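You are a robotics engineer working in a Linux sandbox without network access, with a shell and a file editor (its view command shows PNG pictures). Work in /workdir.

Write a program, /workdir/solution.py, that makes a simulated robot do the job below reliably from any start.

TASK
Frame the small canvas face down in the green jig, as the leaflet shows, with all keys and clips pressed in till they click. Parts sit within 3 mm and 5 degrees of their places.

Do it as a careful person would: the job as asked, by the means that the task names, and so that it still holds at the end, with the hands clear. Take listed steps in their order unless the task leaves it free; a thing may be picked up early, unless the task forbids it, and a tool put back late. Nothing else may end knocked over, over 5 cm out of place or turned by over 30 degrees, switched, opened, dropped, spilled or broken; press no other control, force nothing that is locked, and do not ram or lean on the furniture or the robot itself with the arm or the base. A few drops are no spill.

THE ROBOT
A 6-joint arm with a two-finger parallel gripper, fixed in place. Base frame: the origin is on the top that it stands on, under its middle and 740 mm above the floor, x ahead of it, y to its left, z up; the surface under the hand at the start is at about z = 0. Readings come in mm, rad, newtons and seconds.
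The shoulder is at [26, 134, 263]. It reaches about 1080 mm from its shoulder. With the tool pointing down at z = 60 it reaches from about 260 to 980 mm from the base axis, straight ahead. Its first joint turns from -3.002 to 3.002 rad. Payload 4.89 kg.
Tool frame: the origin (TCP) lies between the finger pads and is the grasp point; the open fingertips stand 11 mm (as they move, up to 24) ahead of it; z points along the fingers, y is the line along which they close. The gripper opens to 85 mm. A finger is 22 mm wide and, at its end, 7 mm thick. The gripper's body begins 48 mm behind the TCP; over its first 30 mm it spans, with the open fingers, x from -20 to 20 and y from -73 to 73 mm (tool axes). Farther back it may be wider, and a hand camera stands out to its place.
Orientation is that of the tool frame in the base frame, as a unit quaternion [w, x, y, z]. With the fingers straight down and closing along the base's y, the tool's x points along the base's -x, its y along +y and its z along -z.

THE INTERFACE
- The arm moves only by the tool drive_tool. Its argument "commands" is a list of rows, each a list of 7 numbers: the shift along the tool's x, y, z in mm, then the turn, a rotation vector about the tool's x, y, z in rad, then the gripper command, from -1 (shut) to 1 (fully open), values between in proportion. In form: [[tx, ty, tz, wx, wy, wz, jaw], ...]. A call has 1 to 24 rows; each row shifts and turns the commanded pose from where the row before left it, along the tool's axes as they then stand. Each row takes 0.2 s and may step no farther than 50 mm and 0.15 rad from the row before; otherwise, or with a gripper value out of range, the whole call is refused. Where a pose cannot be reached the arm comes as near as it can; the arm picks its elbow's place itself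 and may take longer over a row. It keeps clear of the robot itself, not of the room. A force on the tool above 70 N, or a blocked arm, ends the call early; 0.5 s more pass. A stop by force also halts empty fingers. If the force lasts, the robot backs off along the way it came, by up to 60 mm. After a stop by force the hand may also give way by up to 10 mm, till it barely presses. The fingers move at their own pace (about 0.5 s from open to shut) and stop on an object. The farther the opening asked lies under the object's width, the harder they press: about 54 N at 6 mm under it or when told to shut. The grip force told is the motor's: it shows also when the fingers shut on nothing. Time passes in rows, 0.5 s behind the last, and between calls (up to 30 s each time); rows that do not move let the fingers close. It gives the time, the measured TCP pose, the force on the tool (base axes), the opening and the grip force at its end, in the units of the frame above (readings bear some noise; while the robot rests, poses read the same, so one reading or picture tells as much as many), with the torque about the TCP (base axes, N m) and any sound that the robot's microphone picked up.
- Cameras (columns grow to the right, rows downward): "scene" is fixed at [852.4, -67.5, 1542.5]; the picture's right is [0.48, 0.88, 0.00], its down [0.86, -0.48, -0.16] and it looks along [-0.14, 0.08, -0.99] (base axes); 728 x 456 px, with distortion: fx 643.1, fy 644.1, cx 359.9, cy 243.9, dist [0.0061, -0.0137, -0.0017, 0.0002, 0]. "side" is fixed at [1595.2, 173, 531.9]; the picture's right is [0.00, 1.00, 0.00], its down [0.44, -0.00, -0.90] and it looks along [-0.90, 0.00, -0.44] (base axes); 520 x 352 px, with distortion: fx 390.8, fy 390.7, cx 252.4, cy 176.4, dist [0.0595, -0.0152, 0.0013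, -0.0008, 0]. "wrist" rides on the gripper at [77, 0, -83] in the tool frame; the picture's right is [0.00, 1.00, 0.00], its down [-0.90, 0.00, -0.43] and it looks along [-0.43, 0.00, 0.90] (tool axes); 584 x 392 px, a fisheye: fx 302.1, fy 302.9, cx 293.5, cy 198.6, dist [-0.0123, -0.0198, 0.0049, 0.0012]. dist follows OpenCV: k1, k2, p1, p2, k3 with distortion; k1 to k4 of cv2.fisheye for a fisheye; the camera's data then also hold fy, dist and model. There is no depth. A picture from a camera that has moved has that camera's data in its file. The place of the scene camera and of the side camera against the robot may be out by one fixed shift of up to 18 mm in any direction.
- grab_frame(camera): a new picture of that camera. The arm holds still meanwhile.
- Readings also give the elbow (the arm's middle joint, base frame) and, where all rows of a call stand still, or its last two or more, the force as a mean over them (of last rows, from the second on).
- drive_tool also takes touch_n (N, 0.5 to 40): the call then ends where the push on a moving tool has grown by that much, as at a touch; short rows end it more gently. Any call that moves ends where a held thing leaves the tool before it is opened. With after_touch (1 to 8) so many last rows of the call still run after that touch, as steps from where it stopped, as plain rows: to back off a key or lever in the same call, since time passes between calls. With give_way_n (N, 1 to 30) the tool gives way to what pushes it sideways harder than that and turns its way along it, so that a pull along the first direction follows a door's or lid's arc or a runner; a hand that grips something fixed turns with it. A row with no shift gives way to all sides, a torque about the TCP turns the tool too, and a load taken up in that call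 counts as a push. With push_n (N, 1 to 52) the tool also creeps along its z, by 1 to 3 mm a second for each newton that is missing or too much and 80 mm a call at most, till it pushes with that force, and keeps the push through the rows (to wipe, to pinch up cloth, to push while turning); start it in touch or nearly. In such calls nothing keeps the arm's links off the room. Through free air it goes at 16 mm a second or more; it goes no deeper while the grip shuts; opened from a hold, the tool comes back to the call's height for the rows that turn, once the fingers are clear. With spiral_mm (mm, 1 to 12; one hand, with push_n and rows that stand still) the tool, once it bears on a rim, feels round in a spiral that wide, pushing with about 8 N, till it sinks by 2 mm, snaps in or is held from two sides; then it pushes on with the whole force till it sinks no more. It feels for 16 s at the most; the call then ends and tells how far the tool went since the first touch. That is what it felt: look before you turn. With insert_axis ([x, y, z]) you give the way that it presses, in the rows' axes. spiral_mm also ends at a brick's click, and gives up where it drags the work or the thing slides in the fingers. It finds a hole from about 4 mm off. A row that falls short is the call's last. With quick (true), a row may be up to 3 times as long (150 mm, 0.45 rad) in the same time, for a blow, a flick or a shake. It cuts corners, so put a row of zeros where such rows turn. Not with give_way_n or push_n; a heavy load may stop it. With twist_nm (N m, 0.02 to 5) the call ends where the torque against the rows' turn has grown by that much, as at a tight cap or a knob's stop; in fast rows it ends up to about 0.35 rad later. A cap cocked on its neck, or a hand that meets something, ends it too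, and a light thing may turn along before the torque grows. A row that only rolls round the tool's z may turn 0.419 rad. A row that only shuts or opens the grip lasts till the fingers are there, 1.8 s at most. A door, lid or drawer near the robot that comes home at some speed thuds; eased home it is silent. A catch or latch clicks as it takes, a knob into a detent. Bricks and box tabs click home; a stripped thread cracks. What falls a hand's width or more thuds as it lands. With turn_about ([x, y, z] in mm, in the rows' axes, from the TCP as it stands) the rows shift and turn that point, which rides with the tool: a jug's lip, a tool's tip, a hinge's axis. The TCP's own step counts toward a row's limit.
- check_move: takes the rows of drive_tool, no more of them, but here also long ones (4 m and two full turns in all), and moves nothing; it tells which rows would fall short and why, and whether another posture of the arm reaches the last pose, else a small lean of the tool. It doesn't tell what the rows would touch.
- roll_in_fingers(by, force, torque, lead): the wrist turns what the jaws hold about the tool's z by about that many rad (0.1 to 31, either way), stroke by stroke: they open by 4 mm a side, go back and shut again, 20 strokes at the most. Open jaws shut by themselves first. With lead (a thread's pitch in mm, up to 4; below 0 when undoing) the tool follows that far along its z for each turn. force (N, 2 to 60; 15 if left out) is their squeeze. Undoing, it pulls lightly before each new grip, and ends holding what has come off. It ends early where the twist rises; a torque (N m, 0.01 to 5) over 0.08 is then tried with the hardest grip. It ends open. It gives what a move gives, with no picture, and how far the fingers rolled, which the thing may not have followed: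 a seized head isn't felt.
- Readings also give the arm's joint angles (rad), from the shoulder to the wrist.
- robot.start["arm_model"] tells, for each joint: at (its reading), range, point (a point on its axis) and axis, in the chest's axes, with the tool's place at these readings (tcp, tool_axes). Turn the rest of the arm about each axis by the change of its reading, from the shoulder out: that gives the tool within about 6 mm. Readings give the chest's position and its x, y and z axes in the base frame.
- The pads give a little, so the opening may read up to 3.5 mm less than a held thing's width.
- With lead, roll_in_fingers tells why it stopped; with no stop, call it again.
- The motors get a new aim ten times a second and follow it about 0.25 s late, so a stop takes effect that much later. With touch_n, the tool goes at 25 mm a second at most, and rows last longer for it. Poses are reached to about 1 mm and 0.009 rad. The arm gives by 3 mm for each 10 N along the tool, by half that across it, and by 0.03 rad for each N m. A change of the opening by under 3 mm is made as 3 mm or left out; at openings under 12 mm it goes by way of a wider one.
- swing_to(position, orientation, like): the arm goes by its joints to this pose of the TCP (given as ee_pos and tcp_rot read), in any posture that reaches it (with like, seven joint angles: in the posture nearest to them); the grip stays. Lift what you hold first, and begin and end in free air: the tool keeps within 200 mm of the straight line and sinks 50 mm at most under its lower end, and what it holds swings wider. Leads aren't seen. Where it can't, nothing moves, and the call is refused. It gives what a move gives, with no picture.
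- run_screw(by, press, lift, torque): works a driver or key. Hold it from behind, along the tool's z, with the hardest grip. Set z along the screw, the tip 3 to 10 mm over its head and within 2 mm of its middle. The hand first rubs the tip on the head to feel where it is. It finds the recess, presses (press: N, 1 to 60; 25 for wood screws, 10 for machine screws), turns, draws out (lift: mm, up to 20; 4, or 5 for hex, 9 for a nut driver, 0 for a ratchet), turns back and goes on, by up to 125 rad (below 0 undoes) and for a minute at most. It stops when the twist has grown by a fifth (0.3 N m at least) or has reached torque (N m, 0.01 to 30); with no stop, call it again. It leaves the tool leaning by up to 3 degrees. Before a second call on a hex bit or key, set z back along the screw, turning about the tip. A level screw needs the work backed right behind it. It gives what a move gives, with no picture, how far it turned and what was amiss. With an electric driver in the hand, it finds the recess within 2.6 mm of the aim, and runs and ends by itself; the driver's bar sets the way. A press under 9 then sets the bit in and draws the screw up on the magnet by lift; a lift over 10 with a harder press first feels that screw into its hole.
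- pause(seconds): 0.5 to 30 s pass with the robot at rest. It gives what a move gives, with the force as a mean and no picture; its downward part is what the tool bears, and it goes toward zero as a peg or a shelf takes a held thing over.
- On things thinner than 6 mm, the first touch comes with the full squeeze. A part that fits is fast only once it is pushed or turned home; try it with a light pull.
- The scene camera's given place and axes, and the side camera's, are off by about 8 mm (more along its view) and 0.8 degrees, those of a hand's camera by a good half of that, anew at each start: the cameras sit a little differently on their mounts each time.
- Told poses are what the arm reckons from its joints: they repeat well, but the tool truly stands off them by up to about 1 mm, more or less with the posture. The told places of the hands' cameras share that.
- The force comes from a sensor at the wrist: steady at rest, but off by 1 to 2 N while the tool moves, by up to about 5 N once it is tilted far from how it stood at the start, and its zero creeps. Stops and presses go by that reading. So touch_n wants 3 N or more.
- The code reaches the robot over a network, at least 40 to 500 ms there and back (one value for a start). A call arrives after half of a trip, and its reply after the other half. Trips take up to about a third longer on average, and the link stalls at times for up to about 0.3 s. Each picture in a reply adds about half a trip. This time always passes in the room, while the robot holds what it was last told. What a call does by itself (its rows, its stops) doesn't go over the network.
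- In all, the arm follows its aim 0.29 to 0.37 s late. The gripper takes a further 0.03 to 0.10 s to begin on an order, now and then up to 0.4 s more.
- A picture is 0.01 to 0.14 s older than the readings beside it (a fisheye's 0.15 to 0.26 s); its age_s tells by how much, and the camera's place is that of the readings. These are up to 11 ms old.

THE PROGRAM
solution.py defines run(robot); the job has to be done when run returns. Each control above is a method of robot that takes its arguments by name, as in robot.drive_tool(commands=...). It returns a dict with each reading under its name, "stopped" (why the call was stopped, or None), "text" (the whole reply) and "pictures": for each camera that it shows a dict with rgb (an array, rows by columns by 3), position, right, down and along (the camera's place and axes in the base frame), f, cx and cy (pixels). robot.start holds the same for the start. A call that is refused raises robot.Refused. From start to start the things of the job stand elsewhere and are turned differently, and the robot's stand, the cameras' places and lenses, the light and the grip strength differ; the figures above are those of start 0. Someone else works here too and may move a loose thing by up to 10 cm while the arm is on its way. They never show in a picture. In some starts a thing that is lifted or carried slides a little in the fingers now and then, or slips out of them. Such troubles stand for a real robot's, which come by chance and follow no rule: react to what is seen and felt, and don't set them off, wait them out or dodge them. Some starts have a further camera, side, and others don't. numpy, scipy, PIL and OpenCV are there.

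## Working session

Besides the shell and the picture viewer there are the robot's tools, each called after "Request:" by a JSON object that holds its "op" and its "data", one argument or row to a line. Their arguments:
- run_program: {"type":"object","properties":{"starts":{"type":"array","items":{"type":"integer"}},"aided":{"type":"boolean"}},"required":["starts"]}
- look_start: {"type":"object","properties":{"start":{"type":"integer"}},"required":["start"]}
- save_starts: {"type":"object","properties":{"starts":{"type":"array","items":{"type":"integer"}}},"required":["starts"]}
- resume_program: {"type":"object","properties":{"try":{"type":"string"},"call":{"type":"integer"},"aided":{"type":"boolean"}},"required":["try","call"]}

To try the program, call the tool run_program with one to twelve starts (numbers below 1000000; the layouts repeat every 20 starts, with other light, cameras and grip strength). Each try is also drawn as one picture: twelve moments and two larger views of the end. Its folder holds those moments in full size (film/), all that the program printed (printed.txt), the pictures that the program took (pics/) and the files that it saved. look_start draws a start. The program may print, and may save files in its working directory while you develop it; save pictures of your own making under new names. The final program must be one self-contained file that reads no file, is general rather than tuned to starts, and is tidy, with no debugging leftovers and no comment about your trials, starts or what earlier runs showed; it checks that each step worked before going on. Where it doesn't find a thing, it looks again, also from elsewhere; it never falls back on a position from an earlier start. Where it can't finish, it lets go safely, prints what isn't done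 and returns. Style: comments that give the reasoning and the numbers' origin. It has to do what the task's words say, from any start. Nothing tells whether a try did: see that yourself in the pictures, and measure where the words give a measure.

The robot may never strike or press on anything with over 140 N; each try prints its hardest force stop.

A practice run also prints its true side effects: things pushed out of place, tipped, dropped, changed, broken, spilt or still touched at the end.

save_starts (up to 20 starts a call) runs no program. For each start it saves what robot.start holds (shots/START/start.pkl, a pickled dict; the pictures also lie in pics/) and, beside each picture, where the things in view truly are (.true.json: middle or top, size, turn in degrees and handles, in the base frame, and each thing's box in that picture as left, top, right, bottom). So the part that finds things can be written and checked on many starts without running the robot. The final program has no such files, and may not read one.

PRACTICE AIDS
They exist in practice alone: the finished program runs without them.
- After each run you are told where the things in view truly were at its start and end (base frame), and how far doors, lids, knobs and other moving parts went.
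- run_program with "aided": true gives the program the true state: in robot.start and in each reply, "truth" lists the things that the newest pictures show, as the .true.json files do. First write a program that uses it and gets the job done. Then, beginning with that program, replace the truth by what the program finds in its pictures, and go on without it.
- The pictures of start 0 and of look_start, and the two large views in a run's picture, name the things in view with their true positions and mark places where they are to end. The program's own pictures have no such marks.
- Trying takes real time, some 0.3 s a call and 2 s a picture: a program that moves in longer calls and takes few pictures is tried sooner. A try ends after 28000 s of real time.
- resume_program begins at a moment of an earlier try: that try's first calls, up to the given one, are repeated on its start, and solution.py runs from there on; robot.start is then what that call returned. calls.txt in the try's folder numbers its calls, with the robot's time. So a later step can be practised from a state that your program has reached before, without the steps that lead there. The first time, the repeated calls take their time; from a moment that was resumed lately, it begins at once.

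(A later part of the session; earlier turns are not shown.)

View /workdir/view/a.jpg

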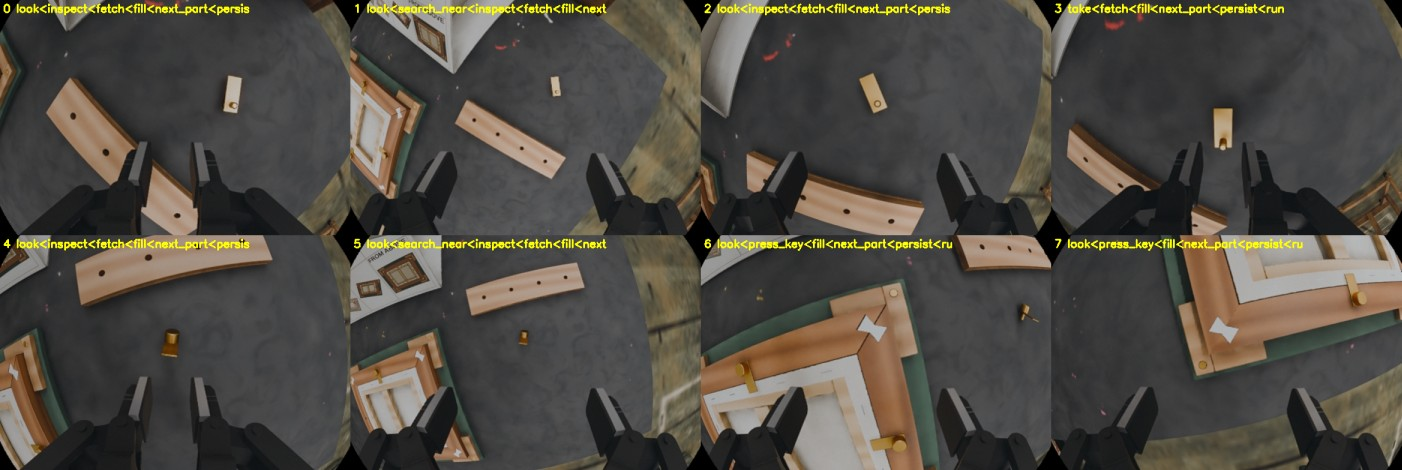

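```bash
cd /workdir && ls && wc -l src/* && cat dev/build.sh && cat /tmp/sub.py && cat dev/devlog.py
```

```text
__pycache__
dev
pics
runs
shots
solution.py
src
start0
view
   122 src/p1_geometry.py
   224 src/p2_arm.py
   178 src/p3_camera.py
   265 src/p4_parts.py
   286 src/p5_finding.py
   360 src/p6_bench.py
   112 src/p7_grasps.py
   433 src/p8_handling.py
   412 src/p9_job.py
  2392 total
#!/bin/bash
cd /workdir; if [ "$1" = final ]; then cat src/p*.py > solution.py; else cat src/p*.py dev/devlog.py $1 > solution.py; fi; python3 -m py_compile solution.py && echo built
def sub(path, old, new, count=1):
    import glob
    path=glob.glob(f'/workdir/src/{path}_*.py')[0] if len(path)<=3 else path
    s=open(path).read()
    assert old in s, (path, old)
    open(path,'w').write(s.replace(old,new) if count==0 else s.replace(old,new,count))
def between(path, a, b, new):
    import glob
    path=glob.glob(f'/workdir/src/{path}_*.py')[0] if len(path)<=3 else path
    s=open(path).read(); i=s.index(a); j=s.index(b,i+1) if b else len(s)
    open(path,'w').write(s[:i]+new+s[j:])


import pickle, time, inspect as _inspect, functools, builtins
np.set_printoptions(precision=2, suppress=True, linewidth=200)
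_T = open('trace.txt', 'w'); _N = dict(pics=0, calls=0, t=0.0, depth=0)
def note(*a): builtins.print(f"{_N['calls']:4d} {_N['t']:6.0f} p{_N['pics']:<3d}" + ' ' * _N['depth'], *a, file=_T, flush=True)
def print(*a): note('PRINT', *a); builtins.print(f"[c{_N['calls']} p{_N['pics']}]", *a)
class _Robot:
    def __init__(s, r): s.r = r; s.start = r.start; s.Refused = r.Refused
    def __getattr__(s, name):
        def call(**k):
            o = getattr(s.r, name)(**k); _N['calls'] += 1; _N['t'] = o.get('time_s', _N['t'])
            if name == 'drive_tool' and (o.get('stopped') or o.get('heard')):
                note('  >', o.get('heard') or '', (o.get('stopped') or '')[:75], np.array(o['ee_pos']), np.array(o['wrist_force']))
            if name == 'check_move' and 'short' in o['text']: note('  > check', o['text'][:150])
            return o
        return call
def snap(self):
    self.arm.rest(1)
    o = self.robot.grab_frame(camera="wrist"); pic = o["pictures"]["wrist"]
    view = View(pic, self.mount, self.gain); view.hide_hand(self.arm.pose, self.arm.width)
    view.truth = self.truth = o.get('truth'); view.index = _N['pics']; _N['pics'] += 1
    with open('log.pkl', 'ab') as f:
        pickle.dump(dict(pic=pic, tool=self.arm.pose, width=self.arm.width, mount=self.mount, balance=self.gain, truth=view.truth, jig=self.jig, leaflet=self.leaflet,
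            by='<'.join(s.function for s in _inspect.stack(0)[1:9] if s.function != 'traced'), held=self.held and (self.held.kind.name, self.grasp), call=_N['calls'],
            frame=getattr(self, 'frame', None), home=self.leaflet_home, things=[(t.kind.name, t.pose, t.placed, t.match) for t in self.things]), f)
    return view
Workplace.snap = snap
def _d(self, x):
    if isinstance(x, Thing): return f"<{x.kind.name} {apply(inv(self.jig), x.point).round()} m{x.match:.2f} f{x.failures}>"
    if isinstance(x, Seat): return f"<seat {x.kind.name} {x.pose[:2, 3].round()}>"
    if isinstance(x, Grasp): return f"<g o{x.opening} w{x.worth:.2f}>"
    if isinstance(x, np.ndarray) and x.shape == (4, 4): return f"{apply(inv(self.jig), x[:3, 3]).round(1)}/{math.degrees(yaw_of(inv(self.jig) @ x)):.1f}"
    if isinstance(x, (bool, float, np.bool_, str)): return str(x)[:6]
    if isinstance(x, tuple): return ' '.join(_d(self, y) for y in x)
    return ''
def trace(name):
    f = getattr(Framer, name)
    def traced(self, *a, **k):
        note(name, *[_d(self, x) for x in a]); _N['depth'] += 1
        try: r = f(self, *a, **k)
        finally: _N['depth'] -= 1
        if name in ('lay_moulding', 'sink', 'close_on', 'press'): note(' =', _d(self, r), _d(self, self.held_pose) if self.held else '', 'F', self.arm.force, 'M', self.arm.moment, 'w', self.arm.width)
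        return r
    setattr(Framer, name, traced)
for _n in 'fill take close_on set_down set_aside make_way shift_leaflet slide_leaflet recover lay_moulding sink press turn_clip search_near drag'.split():
    if hasattr(Framer, _n): trace(_n)
_fo, _fs, _th, _ch = fit_outline, fit_solid, find_tab, Handler.bring
def _diff(a, b): d = inv(a) @ b; return np.r_[d[:3, 3], np.degrees(turn_between(np.eye(4), d))].round(1)
def fit_outline(o, pose, *a, **k):
    r = _fo(o, pose, *a, **k); by = _inspect.stack(0)[1].function
    if by not in ('find_large', 'find_jig'): note(' fit', by, f"{r[1]:.2f}", _diff(pose, r[0]))
    return r
def fit_solid(o, pose, *a, **k):
    r = _fs(o, pose, *a, **k); by = _inspect.stack(0)[1].function
    if by not in ('search_solid', '<listcomp>'): note(' fit', by, f"{r[1]:.2f}", _diff(pose, r[0]))
    return r
def find_tab(view, hole):
    r = _th(view, hole); note(' tab', r is not None and f"{math.degrees(yaw_of(r)):.1f} {r[:2, 3] - hole[:2]}", [(t['centre'], t['yaw'] + 90, t['tilt']) for t in view.truth or [] if t['name'] == 'canvas clip' and norm(t['centre'] - hole) < 30]); return r
def bring(self, pose):
    _ch(self, pose); p = apply(self.held_pose, self.held.kind.middle)
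    if 'truth' not in self.robot.start: return
    if self.held.kind.small: return
    for t in self.truth or []:
        if norm(t['centre'] - p) < 20: note(' held: truth - est', (t['centre'] - p).round(1), 'yaw', t['yaw'], round(math.degrees(yaw_of(self.held_pose)), 1), 'tilt', t['tilt'])
Handler.bring = bring
_run = run
def run(robot):
    t = time.time(); c = time.process_time(); _run(_Robot(robot)); print(f"robot {_N['t']:.0f} s, real {time.time() - t:.0f} s, cpu {time.process_time() - c:.0f} s")
```

```bash
cd /workdir && cat src/p1* src/p2* src/p3*
```

```text
"""Frames the small canvas face down in the green jig.

The order is the leaflet's: long mouldings, short mouldings, four dovetail keys, the canvas,
four clips. Keys and clips are pressed till they click.

Everything is found with the hand camera, which is first calibrated on the jig's blocks. Each
part is looked at again just before it is taken, and checked by sight, feel or sound once it is
in. Holds and ways are planned against boxes round all that stands on the bench; where the
leaflet keeps the arm from a part it is slid aside, and slid back at the end. A step that fails
raises Failed, the hand is made free, and the step begins anew with a fresh look.

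Units are mm, rad and newtons; poses are in the robot's base frame unless a comment says otherwise.
"""

import math
from collections import namedtuple
from functools import lru_cache

import cv2
import numpy as np
from scipy.ndimage import map_coordinates
from scipy.spatial.transform import Rotation

rad = math.radians
inv = np.linalg.inv
norm = np.linalg.norm
X, Y, Z = np.eye(3)
UP = Z


class Failed(Exception):
    """A step did not work; the part is looked for anew and the step is tried again."""


TROUBLES = (Failed, ValueError, cv2.error)  # a picture with nothing in it can upset a fit


# ----------------------------------------------------------------------------------------
# Poses: 4 x 4 matrices, in mm and rad
# ----------------------------------------------------------------------------------------

def shift(x=0.0, y=0.0, z=0.0):
    pose = np.eye(4)
    pose[:3, 3] = x, y, z
    return pose


def turn(x=0.0, y=0.0, z=0.0):
    pose = np.eye(4)
    pose[:3, :3] = cv2.Rodrigues(np.array([x, y, z], float))[0]
    return pose


def level(point, yaw):
    return shift(*point) @ turn(z=yaw)


def moved(pose, point):
    """The same attitude at another point."""
    return shift(*(point - pose[:3, 3])) @ pose


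def raised(pose, height):
    return shift(z=height) @ pose


def apply(pose, points):
    return np.asarray(points, float) @ pose[:3, :3].T + pose[:3, 3]


def yaw_of(pose):
    return math.atan2(pose[1, 0], pose[0, 0])


def turn_between(a, b):
    """Rotation vector, in base axes, that takes attitude a to attitude b."""
    return Rotation.from_matrix(b[:3, :3] @ a[:3, :3].T).as_rotvec()


def righted(pose, up):
    """The nearest attitude in which this direction of the pose's own axes points up."""
    attitude = np.eye(4)
    attitude[:3, :3] = Rotation.align_vectors([UP], [pose[:3, :3] @ up])[0].as_matrix() @ pose[:3, :3]
    return attitude


def distance(a, b):
    return norm(a[:3, 3] - b[:3, 3])


def lattice(*axes):
    return np.stack(np.meshgrid(*axes, indexing="ij"), -1).reshape(-1, len(axes)).astype(float)


def line(a, b, step=45.0, angle=0.13):
    """Poses after a, up to b; the defaults keep under the drive's 50 mm and 0.15 rad a row."""
    twist = turn_between(a, b)
    count = max(1, math.ceil(distance(a, b) / step), math.ceil(norm(twist) / angle))
    return np.array([moved(turn(*t * twist) @ a, a[:3, 3] + t * (b[:3, 3] - a[:3, 3]))
                     for t in np.arange(1, count + 1) / count])


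class Box:
    """Something the hand must keep clear of."""

    def __init__(self, pose, low, high, margin=0.0):
        self.pose = pose @ shift(*np.add(low, high) / 2)
        self.half = np.subtract(high, low) / 2
        self.margin = margin
        self.extent = np.abs(self.pose[:3, :3]) @ self.half + margin  # along the base axes

    def gap(self, points):
        """Signed distance of points from the box."""
        d = np.abs((points - self.pose[:3, 3]) @ self.pose[:3, :3]) - self.half
        outside = np.maximum(d, 0)
        return np.sqrt(np.einsum("...i,...i", outside, outside)) + np.minimum(d.max(-1), 0) - self.margin

    def points(self, spacing):
        axes = [np.linspace(-h, h, 1 + math.ceil(2 * h / spacing)) for h in self.half]
        return apply(self.pose, lattice(*axes))


# ----------------------------------------------------------------------------------------
# The arm: where its links go for a tool pose, and driving it
# ----------------------------------------------------------------------------------------

# Link lengths and joint ranges as robot.start["arm_model"] tells them; the ranges are
# taken in by about 0.1 rad, the elbow's by more, as a stretched arm follows badly, and the
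# first joint's ends where the shoulder would meet the robot's mast.
SHOULDER = np.array([60.0, 0.0, 263.0])
UPPER_ARM, FOREARM, SIDE_OFFSET, WRIST_LINK, TOOL_LENGTH = 425.0, 392.0, 134.0, 100.0, 242.0
JOINT_LOW = np.array([-1.85, -1.55, 0.22, -1.05, 0.25, -2.85])
JOINT_HIGH = np.array([2.85, 1.85, 2.73, 4.65, 2.89, 2.85])
SHOULDER_OFFSET, SHOULDER_RADIUS, LINK_MARGIN = 138.0, 80.0, 3.0
WRIST_BALLS = 13  # the last so many of the links' balls
BASE_PLATE = Box(np.eye(4), (-152, -217, 74), (152, 150, 100))  # it overhangs the bench
HAND_CAMERA = np.array([77.0, 0.0, -83.0])
FINGERS_DOWN = turn(y=math.pi)
GIVE = 0.3  # mm a newton, along the tool


def finger_reach(opening):
    """How far the fingertips stand ahead of the TCP; the linkage swings them on an arc."""
    return float(np.interp(opening, [20, 30, 40, 55, 70, 85], [24, 23.3, 22.4, 20.1, 16.3, 11]))


def hand_pose(point, yaw, lean=0.0):
    """Fingers down with the camera looking along yaw; lean tips the fingers that way."""
    return level(point, yaw) @ FINGERS_DOWN @ turn(y=-lean)


def posture(poses):
    """Joint angles (NaN out of reach), and balls [centre, radius] that fill the links."""
    x, y, z, tcp = (poses[:, :3, k] for k in range(4))
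    wrist = tcp - TOOL_LENGTH * z
    to = wrist - SHOULDER
    with np.errstate(invalid="ignore"):
        swing = np.arctan2(to[:, 1], to[:, 0]) - np.arcsin(SIDE_OFFSET / norm(to[:, :2], axis=1))
        ahead = np.stack([np.cos(swing), np.sin(swing), 0 * swing], 1)
        left = np.cross(UP, ahead)
        link = np.cross(z, left)
        link /= norm(link, axis=1, keepdims=True)
        knuckle = wrist - WRIST_LINK * link
        r, h = np.sum((knuckle - SHOULDER) * ahead, 1), knuckle[:, 2] - SHOULDER[2]
        bend = np.arccos((r * r + h * h - UPPER_ARM ** 2 - FOREARM ** 2) / (2 * UPPER_ARM * FOREARM))
        lift = np.arctan2(r, h) - np.arctan2(FOREARM * np.sin(bend), UPPER_ARM + FOREARM * np.cos(bend))
        joints = np.stack([swing, lift, bend, lift + bend + np.arctan2(link[:, 2], np.sum(link * ahead, 1)),
                           np.arccos(np.sum(z * left, 1)),
                           np.arctan2(np.sum(y * link, 1), -np.sum(x * link, 1))], 1)
    upper = UPPER_ARM * (ahead * np.sin(lift)[:, None] + UP * np.cos(lift)[:, None])
    root, elbow = SHOULDER + SHOULDER_OFFSET * left, SHOULDER + upper
    # Housings and tubes as measured on the arm: ends, radius, number of balls.
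    tubes = [(root - 80 * left, root - 40 * left, 62, 2), (root, root + upper, SHOULDER_RADIUS, 15),
             (elbow, elbow + 100 * left, 65, 3), (elbow, knuckle - 127 * left, 60, 10),
             (knuckle - 140 * left, knuckle, 50, 5), (knuckle, wrist + 10 * link, 50, 4),
             (wrist - 20 * z, tcp - 150 * z, 44, 4)]
    centres = np.concatenate([a[:, None] + np.linspace(0, 1, n)[:, None] * (b - a)[:, None]
                              for a, b, _, n in tubes], 1)
    return joints, centres, np.concatenate([[radius] * n for _, _, radius, n in tubes])


def tool_poses(joints):
    """The reverse of posture."""
    swing, lift, bend, pitch, side, roll = joints.T[..., None]
    ahead = np.cos(swing) * X + np.sin(swing) * Y
    left = np.cross(UP, ahead)
    link = ahead * np.cos(pitch - lift - bend) + UP * np.sin(pitch - lift - bend)
    z = np.cos(side) * left + np.sin(side) * np.cross(left, link)
    x = -np.cos(roll) * link - np.sin(roll) * np.cross(z, link)
    tcp = SHOULDER + SIDE_OFFSET * left + WRIST_LINK * link + TOOL_LENGTH * z
    for length, angle in ((UPPER_ARM, lift), (FOREARM, lift + bend)):
        tcp = tcp + length * (ahead * np.sin(angle) + UP * np.cos(angle))
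    poses = np.tile(np.eye(4), (len(joints), 1, 1))
    poses[:, :3] = np.stack([x, np.cross(z, x), z, tcp], -1)
    return poses


def glide(a, b, hanging, step, angle):
    """Rows from a to b by the joints, which sends the wrist round the way that its range
    allows. The lowest of the `hanging` points (tool frame) goes from height to height evenly."""
    ends = posture(np.array([a, b]))[0]
    heights = [apply(pose, hanging)[:, 2].min() for pose in (a, b)]

    def poses(t):
        way = tool_poses(ends[0] + t[:, None] * (ends[1] - ends[0]))
        way[:, 2, 3] = np.interp(t, [0, 1], heights) - (way[:, 2, :3] @ hanging.T).min(1)
        return way

    t = np.linspace(0, 1, 41)
    steps = inv(poses(t[:-1])) @ poses(t[1:])
    turns = Rotation.from_matrix(steps[:, :3, :3]).magnitude()
    rows = np.r_[0, np.cumsum(np.maximum(norm(steps[:, :3, 3], axis=1) / step, turns / angle) + 1e-6)]
    return poses(np.interp(np.linspace(0, rows[-1], math.ceil(rows[-1]) + 1)[1:], rows, t))


def in_range(joints):
    """Swung to the left, the elbow may not go back: the robot's mast stands there."""
    at_mast = (joints[:, 0] > 0.42) & (joints[:, 1] < np.interp(joints[:, 0], [0.9, 1.5], [-0.22, -0.08]))
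    return np.all((joints > JOINT_LOW) & (joints < JOINT_HIGH), 1) & ~at_mast


def clear_of_itself(links, centres, radii):
    """check_move wants wrist and hand, given as balls, 95 mm off the upper arm's axis and
    30 mm off the base plate."""
    root, along = links[:, 2, None], (links[:, 16] - links[:, 2])[:, None] / UPPER_ARM
    to = centres - root
    off = norm(to - along * np.sum(to * along, -1, keepdims=True).clip(0, UPPER_ARM), axis=-1)
    return np.all((off - radii > 95) & (BASE_PLATE.gap(centres) - radii > 30), 1)


def finger_points(opening):
    """Points on both fingers: 22 mm wide, 7 thick at the end and 13 from 5 mm behind it."""
    tip = finger_reach(opening)
    section = [(0, 0), (7, 0), (13, 6), (0, 10), (13, 16), (0, 24), (14, 28), (0, 37), (18, 40)]
    return np.array([(x, side * (opening / 2 + out), tip - back) for side in (-1, 1)
                     for x in (-11, -4, 4, 11) for out, back in section])


def hand_balls(opening):
    """Fingers, collar, linkage, body and camera as balls [centre, radius] in the tool frame."""
    knuckle = 38 + 0.2 * opening
    balls = [(0, side * y, z, r) for side in (-1, 1) for y, z, r in
             ((opening / 2 + 12, finger_reach(opening) - 50, 15), (knuckle, -55, 20), (knuckle - 5, -80, 20))]
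    balls += [(0, 0, -65, 24), (0, 0, -100, 38), (0, 0, -130, 40), (-36, 0, -130, 18),
              (45, 0, -110, 25), (82, 0, -98, 30)]
    points = np.vstack([finger_points(opening), circle(0, 0, 54, -82, 16), circle(0, 0, 54, -115, 16)])
    return np.vstack([np.c_[points, np.zeros(len(points))], balls])


class Arm:
    """Drives the tool through absolute poses. Rows are steps from the last commanded pose,
    so that pose is kept track of in `aim`."""

    def __init__(self, robot):
        self.robot = robot
        self.clicks = self.pops = 0
        self.read(robot.start)
        self.aim = self.pose
        self.opening = min(self.width, 85.0)

    def read(self, reply):
        w, x, y, z = reply["tcp_rot"]
        self.pose = shift(*reply["ee_pos"])
        self.pose[:3, :3] = Rotation.from_quat([x, y, z, w]).as_matrix()
        self.force = np.array(reply.get("mean force", reply["wrist_force"]), float)
        self.moment = np.array(reply["moment"], float)
        self.width = reply["gripper_width"]
        self.clicks += any(word in str(reply.get("heard")) for word in ("snap", "click"))
        self.pops += "pop" in str(reply.get("heard"))
        self.stopped = reply["stopped"] or ""

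    def rows(self, poses):
        steps = inv(np.concatenate([self.aim[None], poses[:-1]])) @ poses
        turns = Rotation.from_matrix(steps[:, :3, :3]).as_rotvec()
        return np.c_[steps[:, :3, 3], turns, np.full(len(poses), self.opening / 42.5 - 1)].tolist()

    def drive(self, poses, **guard):
        try:
            self.read(self.robot.drive_tool(commands=self.rows(np.asarray(poses)), **guard))
        except self.robot.Refused as refusal:
            raise Failed(f"a move was refused: {refusal}") from None

    def follow(self, poses, **guard):
        """Drives through the poses. True if a touch that was asked for ended the move."""
        for chunk in np.array_split(np.asarray(poses), math.ceil(len(poses) / 24)):
            self.drive(chunk, **guard)
            self.aim = chunk[-1]
            if "as much as was asked" in self.stopped:
                # A touch leaves the attitude as it was commanded on the way.
                nearest = chunk[norm(chunk[:, :3, 3] - self.pose[:3, 3], axis=1).argmin()]
                self.aim = moved(nearest, self.pose[:3, 3])
                return True
            # Beyond the arm's give, a miss means that a row fell short.
            short = (distance(self.aim, self.pose) > 8 + GIVE * norm(self.force)
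                     or norm(turn_between(self.aim, self.pose)) > 0.06)
            if self.stopped or short:
                self.aim = self.pose
                raise Failed(self.stopped.split(".")[0] or "the arm fell short")
        return False

    def move(self, pose, step=45.0, angle=0.13, **guard):
        return self.follow(line(self.aim, pose, step, angle), **guard)

    def nudge(self, offset, step=45.0, **guard):
        return self.move(shift(*offset) @ self.aim, step, **guard)

    def rest(self, rows=2):
        self.follow([self.aim] * rows)

    def rezero(self):
        """In free air the readings show where the commanded pose is, to the joints' play."""
        if distance(self.aim, self.pose) > 1.2:
            self.aim = moved(self.aim, self.pose[:3, 3])
        if norm(turn_between(self.aim, self.pose)) > 0.01:
            self.aim = moved(self.pose, self.aim[:3, 3])

    def settle(self, pose, tolerance=0.3, step=10.0):
        """Closes the loop on the readings: a single move only gets within about 1 mm."""
        for gain in (1.0, 0.8, 0.8, 0.8, 0.8):
            miss, twist = pose[:3, 3] - self.pose[:3, 3], turn_between(self.pose, pose)
            if norm(miss) < tolerance and norm(twist) < 0.005:
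                return
            self.move(moved(turn(*gain * twist) @ self.aim, self.aim[:3, 3] + gain * miss), step, 0.06)

    def grip(self, opening):
        if opening != self.opening:
            self.opening = float(opening)
            self.follow([self.aim])

    def push(self, force, spiral=None):
        """Presses straight down with a force; with a spiral it feels round for a hole first."""
        feel = {"spiral_mm": spiral} if spiral else {}
        self.drive([self.aim] * 3, push_n=force, insert_axis=(-self.aim[2, :3]).tolist(), **feel)
        # After a plain push the command lies deeper than the tool by the arm's give.
        deeper = moved(self.aim, self.pose[:3, 3] - GIVE * self.force[2] * UP)
        self.aim = self.pose if self.stopped or spiral else deeper

    def can_follow(self, poses):
        """Asks the robot whether its own body is in the way."""
        few = np.asarray(poses)[np.unique(np.linspace(0, len(poses) - 1, 24).round().astype(int))]
        try:
            return "short" not in self.robot.check_move(commands=self.rows(few))["text"]
        except self.robot.Refused:
            return False


# ----------------------------------------------------------------------------------------
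# Pictures
# ----------------------------------------------------------------------------------------

def wiggle(x):
    """A small change of pose: three shifts, then three turns."""
    return shift(*x[:3]) @ turn(*x[3:6])


class View:
    """One picture with its camera. `mount` corrects the told place of the camera."""

    def __init__(self, picture, mount=np.eye(4), gain=1.0):
        self.rgb = picture["rgb"].astype(np.float32) * np.float32(gain)
        self.told = np.eye(4)
        self.told[:3] = np.column_stack([picture[k] for k in ("right", "down", "along", "position")])
        self.pose = self.told @ mount
        self.focal = np.array([picture["f"], picture.get("fy", picture["f"])])
        self.middle = np.array([picture["cx"], picture["cy"]])
        self.bend = picture.get("dist", np.zeros(5))
        self.fisheye = picture.get("model") == "fisheye"
        rows, columns = np.indices(self.rgb.shape[:2])
        # The fisheye's picture fades to black a little over 1 rad from its axis.
        self.usable = (np.hypot(columns - self.middle[0], rows - self.middle[1])
                       < 1.02 * self.focal[0]).astype(np.uint8)
        self.usable[:3] = self.usable[-3:] = self.usable[:, :3] = self.usable[:, -3:] = 0
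        self.field = self.usable  # what the hand leaves in view
        self.channels = {}

    def project(self, points, pose=None):
        pose = self.pose if pose is None else pose
        p = (points - pose[:3, 3]) @ pose[:3, :3]
        off, k = np.hypot(p[..., 0], p[..., 1]) + 1e-9, self.bend
        angle = np.minimum(np.arctan2(off, p[..., 2]), 1.4)
        if self.fisheye:
            a = angle * angle
            radius = angle * (1 + a * (k[0] + a * (k[1] + a * (k[2] + a * k[3]))))
        else:
            radius = np.tan(angle)  # the fixed camera only gives first guesses
        return self.middle + self.focal * p[..., :2] * (radius / off)[..., None]

    def scale(self, point):
        """Pixels to the mm at a point."""
        return self.focal[0] / norm(point - self.pose[:3, 3])

    def hide(self, points, margin=3):
        hull = cv2.convexHull(self.project(points).round().astype(np.int32))
        cv2.fillConvexPoly(self.usable, hull, 0)
        cv2.polylines(self.usable, [hull], True, 0, 2 * margin + 1)

    def hide_sheet(self, box):
        """Piece by piece, as the lens bends a long edge."""
        count = np.ceil(box.half / 35).astype(int)
        for piece in lattice(*map(range, count)):
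            corners = (2 * (piece + lattice([0, 1], [0, 1], [0, 1])) / count - 1) * box.half
            self.hide(apply(box.pose, corners), 1)

    def hide_hand(self, tool, opening):
        fingers = finger_points(opening)
        for side in (-1, 1):
            self.hide(apply(tool, fingers[side * fingers[:, 1] > 0]))
            linkage = lattice([-18, 18], side * np.array([opening / 2 + 3, opening / 2 + 32]),
                              [finger_reach(opening) - 37, -60])
            self.hide(apply(tool, linkage))
        self.hide(apply(tool, lattice([-20, 20], [-60, 60], [-48, -60])))
        self.field = self.usable.copy()

    def shows(self, pixels):
        column, row = np.moveaxis(pixels.round().astype(int), -1, 0)
        return self.usable[row.clip(0, len(self.usable) - 1), column.clip(0, self.usable.shape[1] - 1)] > 0

    def channel(self, mix):
        """The picture in a colour mix: weights for red, green and blue, or a function of the view."""
        if not callable(mix):
            return self.rgb @ np.float32(mix)
        if mix not in self.channels:
            self.channels[mix] = mix(self)
        return self.channels[mix]

    def from_above(self, image, points):
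        """The image as it lies on a grid of points, and where that is in view."""
        pixels = self.project(points).astype(np.float32)
        return cv2.remap(image, pixels[..., 0], pixels[..., 1], cv2.INTER_LINEAR), self.shows(pixels)


def ground_grid(pose, size, cell):
    """Points of a grid round a pose; columns run along its x, rows along its y."""
    x, y = (np.arange(-round(s / 2 / cell), round(s / 2 / cell) + 1) * cell for s in size)
    return apply(pose, np.dstack([*np.meshgrid(x, y), np.zeros((len(y), len(x)))]))


class Outline:
    """Edges of a thing's flat faces, as points with their outward directions. The face is
    the brighter side of each edge in the colour mix. `holes` are dark within, and single
    `lines` have the face on their left. With `pale_sides` an edge does not show where the
    side below it is in view."""

    def __init__(self, mix, faces, holes=(), lines=(), spacing=8.0, pale_sides=False):
        self.mix, self.faces, self.holes, self.pale_sides = mix, faces, holes, pale_sides
        edges = [(a, b, UP) for a, b in np.array(lines, float)]
        for corners, sign in [(f, 1) for f in faces] + [(h, -1) for h in holes]:
            following = np.roll(corners, -1, 0)
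            edges += [(a, b, sign * np.cross(corners, following).sum(0)) for a, b in zip(corners, following)]
        points, outward = [], []
        for a, b, normal in edges:
            count = max(1, round(norm(b - a) / min(spacing, max(2.5, norm(b - a) / 4))))
            out = np.cross(b - a, normal)
            points += [a + (b - a) * t for t in np.linspace(0, 1, count + 2)[1:-1]]
            outward += [out / norm(out)] * count
        self.points, self.outward = np.array(points), np.array(outward)


def find_edges(view, image, points, outward, along, reach):
    """For points on a model's edges: the picture's edges within `reach` mm of them.
    Returns the places, the edges' normals, and which points were seen and found."""
    pixels = view.project(points)
    tangent = view.project(points + 0.5 * along) - pixels
    normal = tangent[:, ::-1] * [1, -1] / norm(tangent, axis=1, keepdims=True)
    stride = np.sum(normal * (view.project(points + outward) - pixels), 1)
    normal *= np.sign(stride)[:, None]
    span = np.clip(np.abs(stride) * reach, 1.5, 30.0)
    steps = np.arange(-math.ceil(span.max()) - 2, math.ceil(span.max()) + 2.1, 0.5)
    probes = pixels[:, None] + normal[:, None] * steps[:, None]
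    profile = map_coordinates(image, [probes[..., 1], probes[..., 0]], order=1, mode="nearest")
    drop = profile[:, :-4] - profile[:, 4:]  # over 2 pixels
    steps = steps[2:-2]
    peak = (drop >= np.roll(drop, 1, 1)) & (drop > np.roll(drop, -1, 1)) & (np.abs(steps) <= span[:, None])
    best = np.argmax(peak * drop * (1 - 0.4 * (steps / span[:, None]) ** 2).clip(0), 1).clip(1, len(steps) - 2)
    index = np.arange(len(points))
    before, top, after = (drop[index, best + k] for k in (-1, 0, 1))
    offset = steps[best] + 0.25 * (before - after) / np.minimum(before - 2 * top + after, -1e-6)
    seen = view.shows(pixels)
    places = pixels + normal * offset.clip(-31, 31)[:, None]
    # An edge must drop by a sixth of the bright side, which grain and wood figure do not.
    found = seen & peak[index, best] & (top > 0.16 * profile[index, best] + 3) & view.shows(places)
    return places, normal, seen, found


def fit_outline(outline, pose, views, leeway, reaches=(6, 3, 1.5, 1.5), mount_leeway=None):
    """Moves a pose till the outline lies on the edges in the views. `leeway` is how far each
    of its six freedoms is expected to be off; `mount_leeway` frees the camera's mount too.
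    Returns the pose, the share of the visible edge points that agree, and the mount's change."""
    spread = np.r_[leeway, np.zeros(6) if mount_leeway is None else mount_leeway]
    free = np.flatnonzero(spread)
    images = [cv2.GaussianBlur(view.channel(outline.mix), (0, 0), 0.7) for view in views]
    x, share = np.zeros(12), 0.0
    for reach in reaches:
        now, mount = pose @ wiggle(x), wiggle(x[6:])
        points, outward = apply(now, outline.points), outline.outward @ now[:3, :3].T
        edges = []
        for view, image in zip(views, images):
            kept, view.pose = view.pose, view.pose @ mount
            places, normal, seen, found = find_edges(view, image, points, outward, np.cross(now[:3, 2], outward), reach)
            if outline.pale_sides:
                seen &= np.sum((view.pose[:3, 3] - points) * outward, 1) < 0
            edges.append((places, normal, seen, found & seen))
            view.pose = kept

        def misses(x):
            points, mount = apply(pose @ wiggle(x), outline.points), wiggle(x[6:])
            return np.concatenate([np.sum((view.project(points[found], view.pose @ mount) - places[found])
                                          * normal[found], 1)
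                                   for view, (places, normal, _, found) in zip(views, edges)])

        miss = misses(x)
        if len(miss) < 8:
            return pose, 0.0, np.eye(4)
        slopes = np.column_stack([(misses(x + 0.01 * spread[k] * np.eye(12)[k]) - miss) / 0.01 for k in free])
        step = np.zeros(len(free))
        for width in np.geomspace(max(0.5, reach), 0.4, 8):  # outliers lose weight bit by bit
            weight = 4 / (1 + ((miss + slopes @ step) / width) ** 2) / (1 + width ** 2)
            step = -np.linalg.solve(slopes.T * weight @ slopes + np.eye(len(free)),
                                    slopes.T * weight @ miss + x[free] / spread[free])
        x[free] += step * spread[free]
        share = np.sum(np.abs(misses(x)) < 1.2) / sum(seen.sum() for _, _, seen, _ in edges)
    return pose @ wiggle(x), share, wiggle(x[6:])
```

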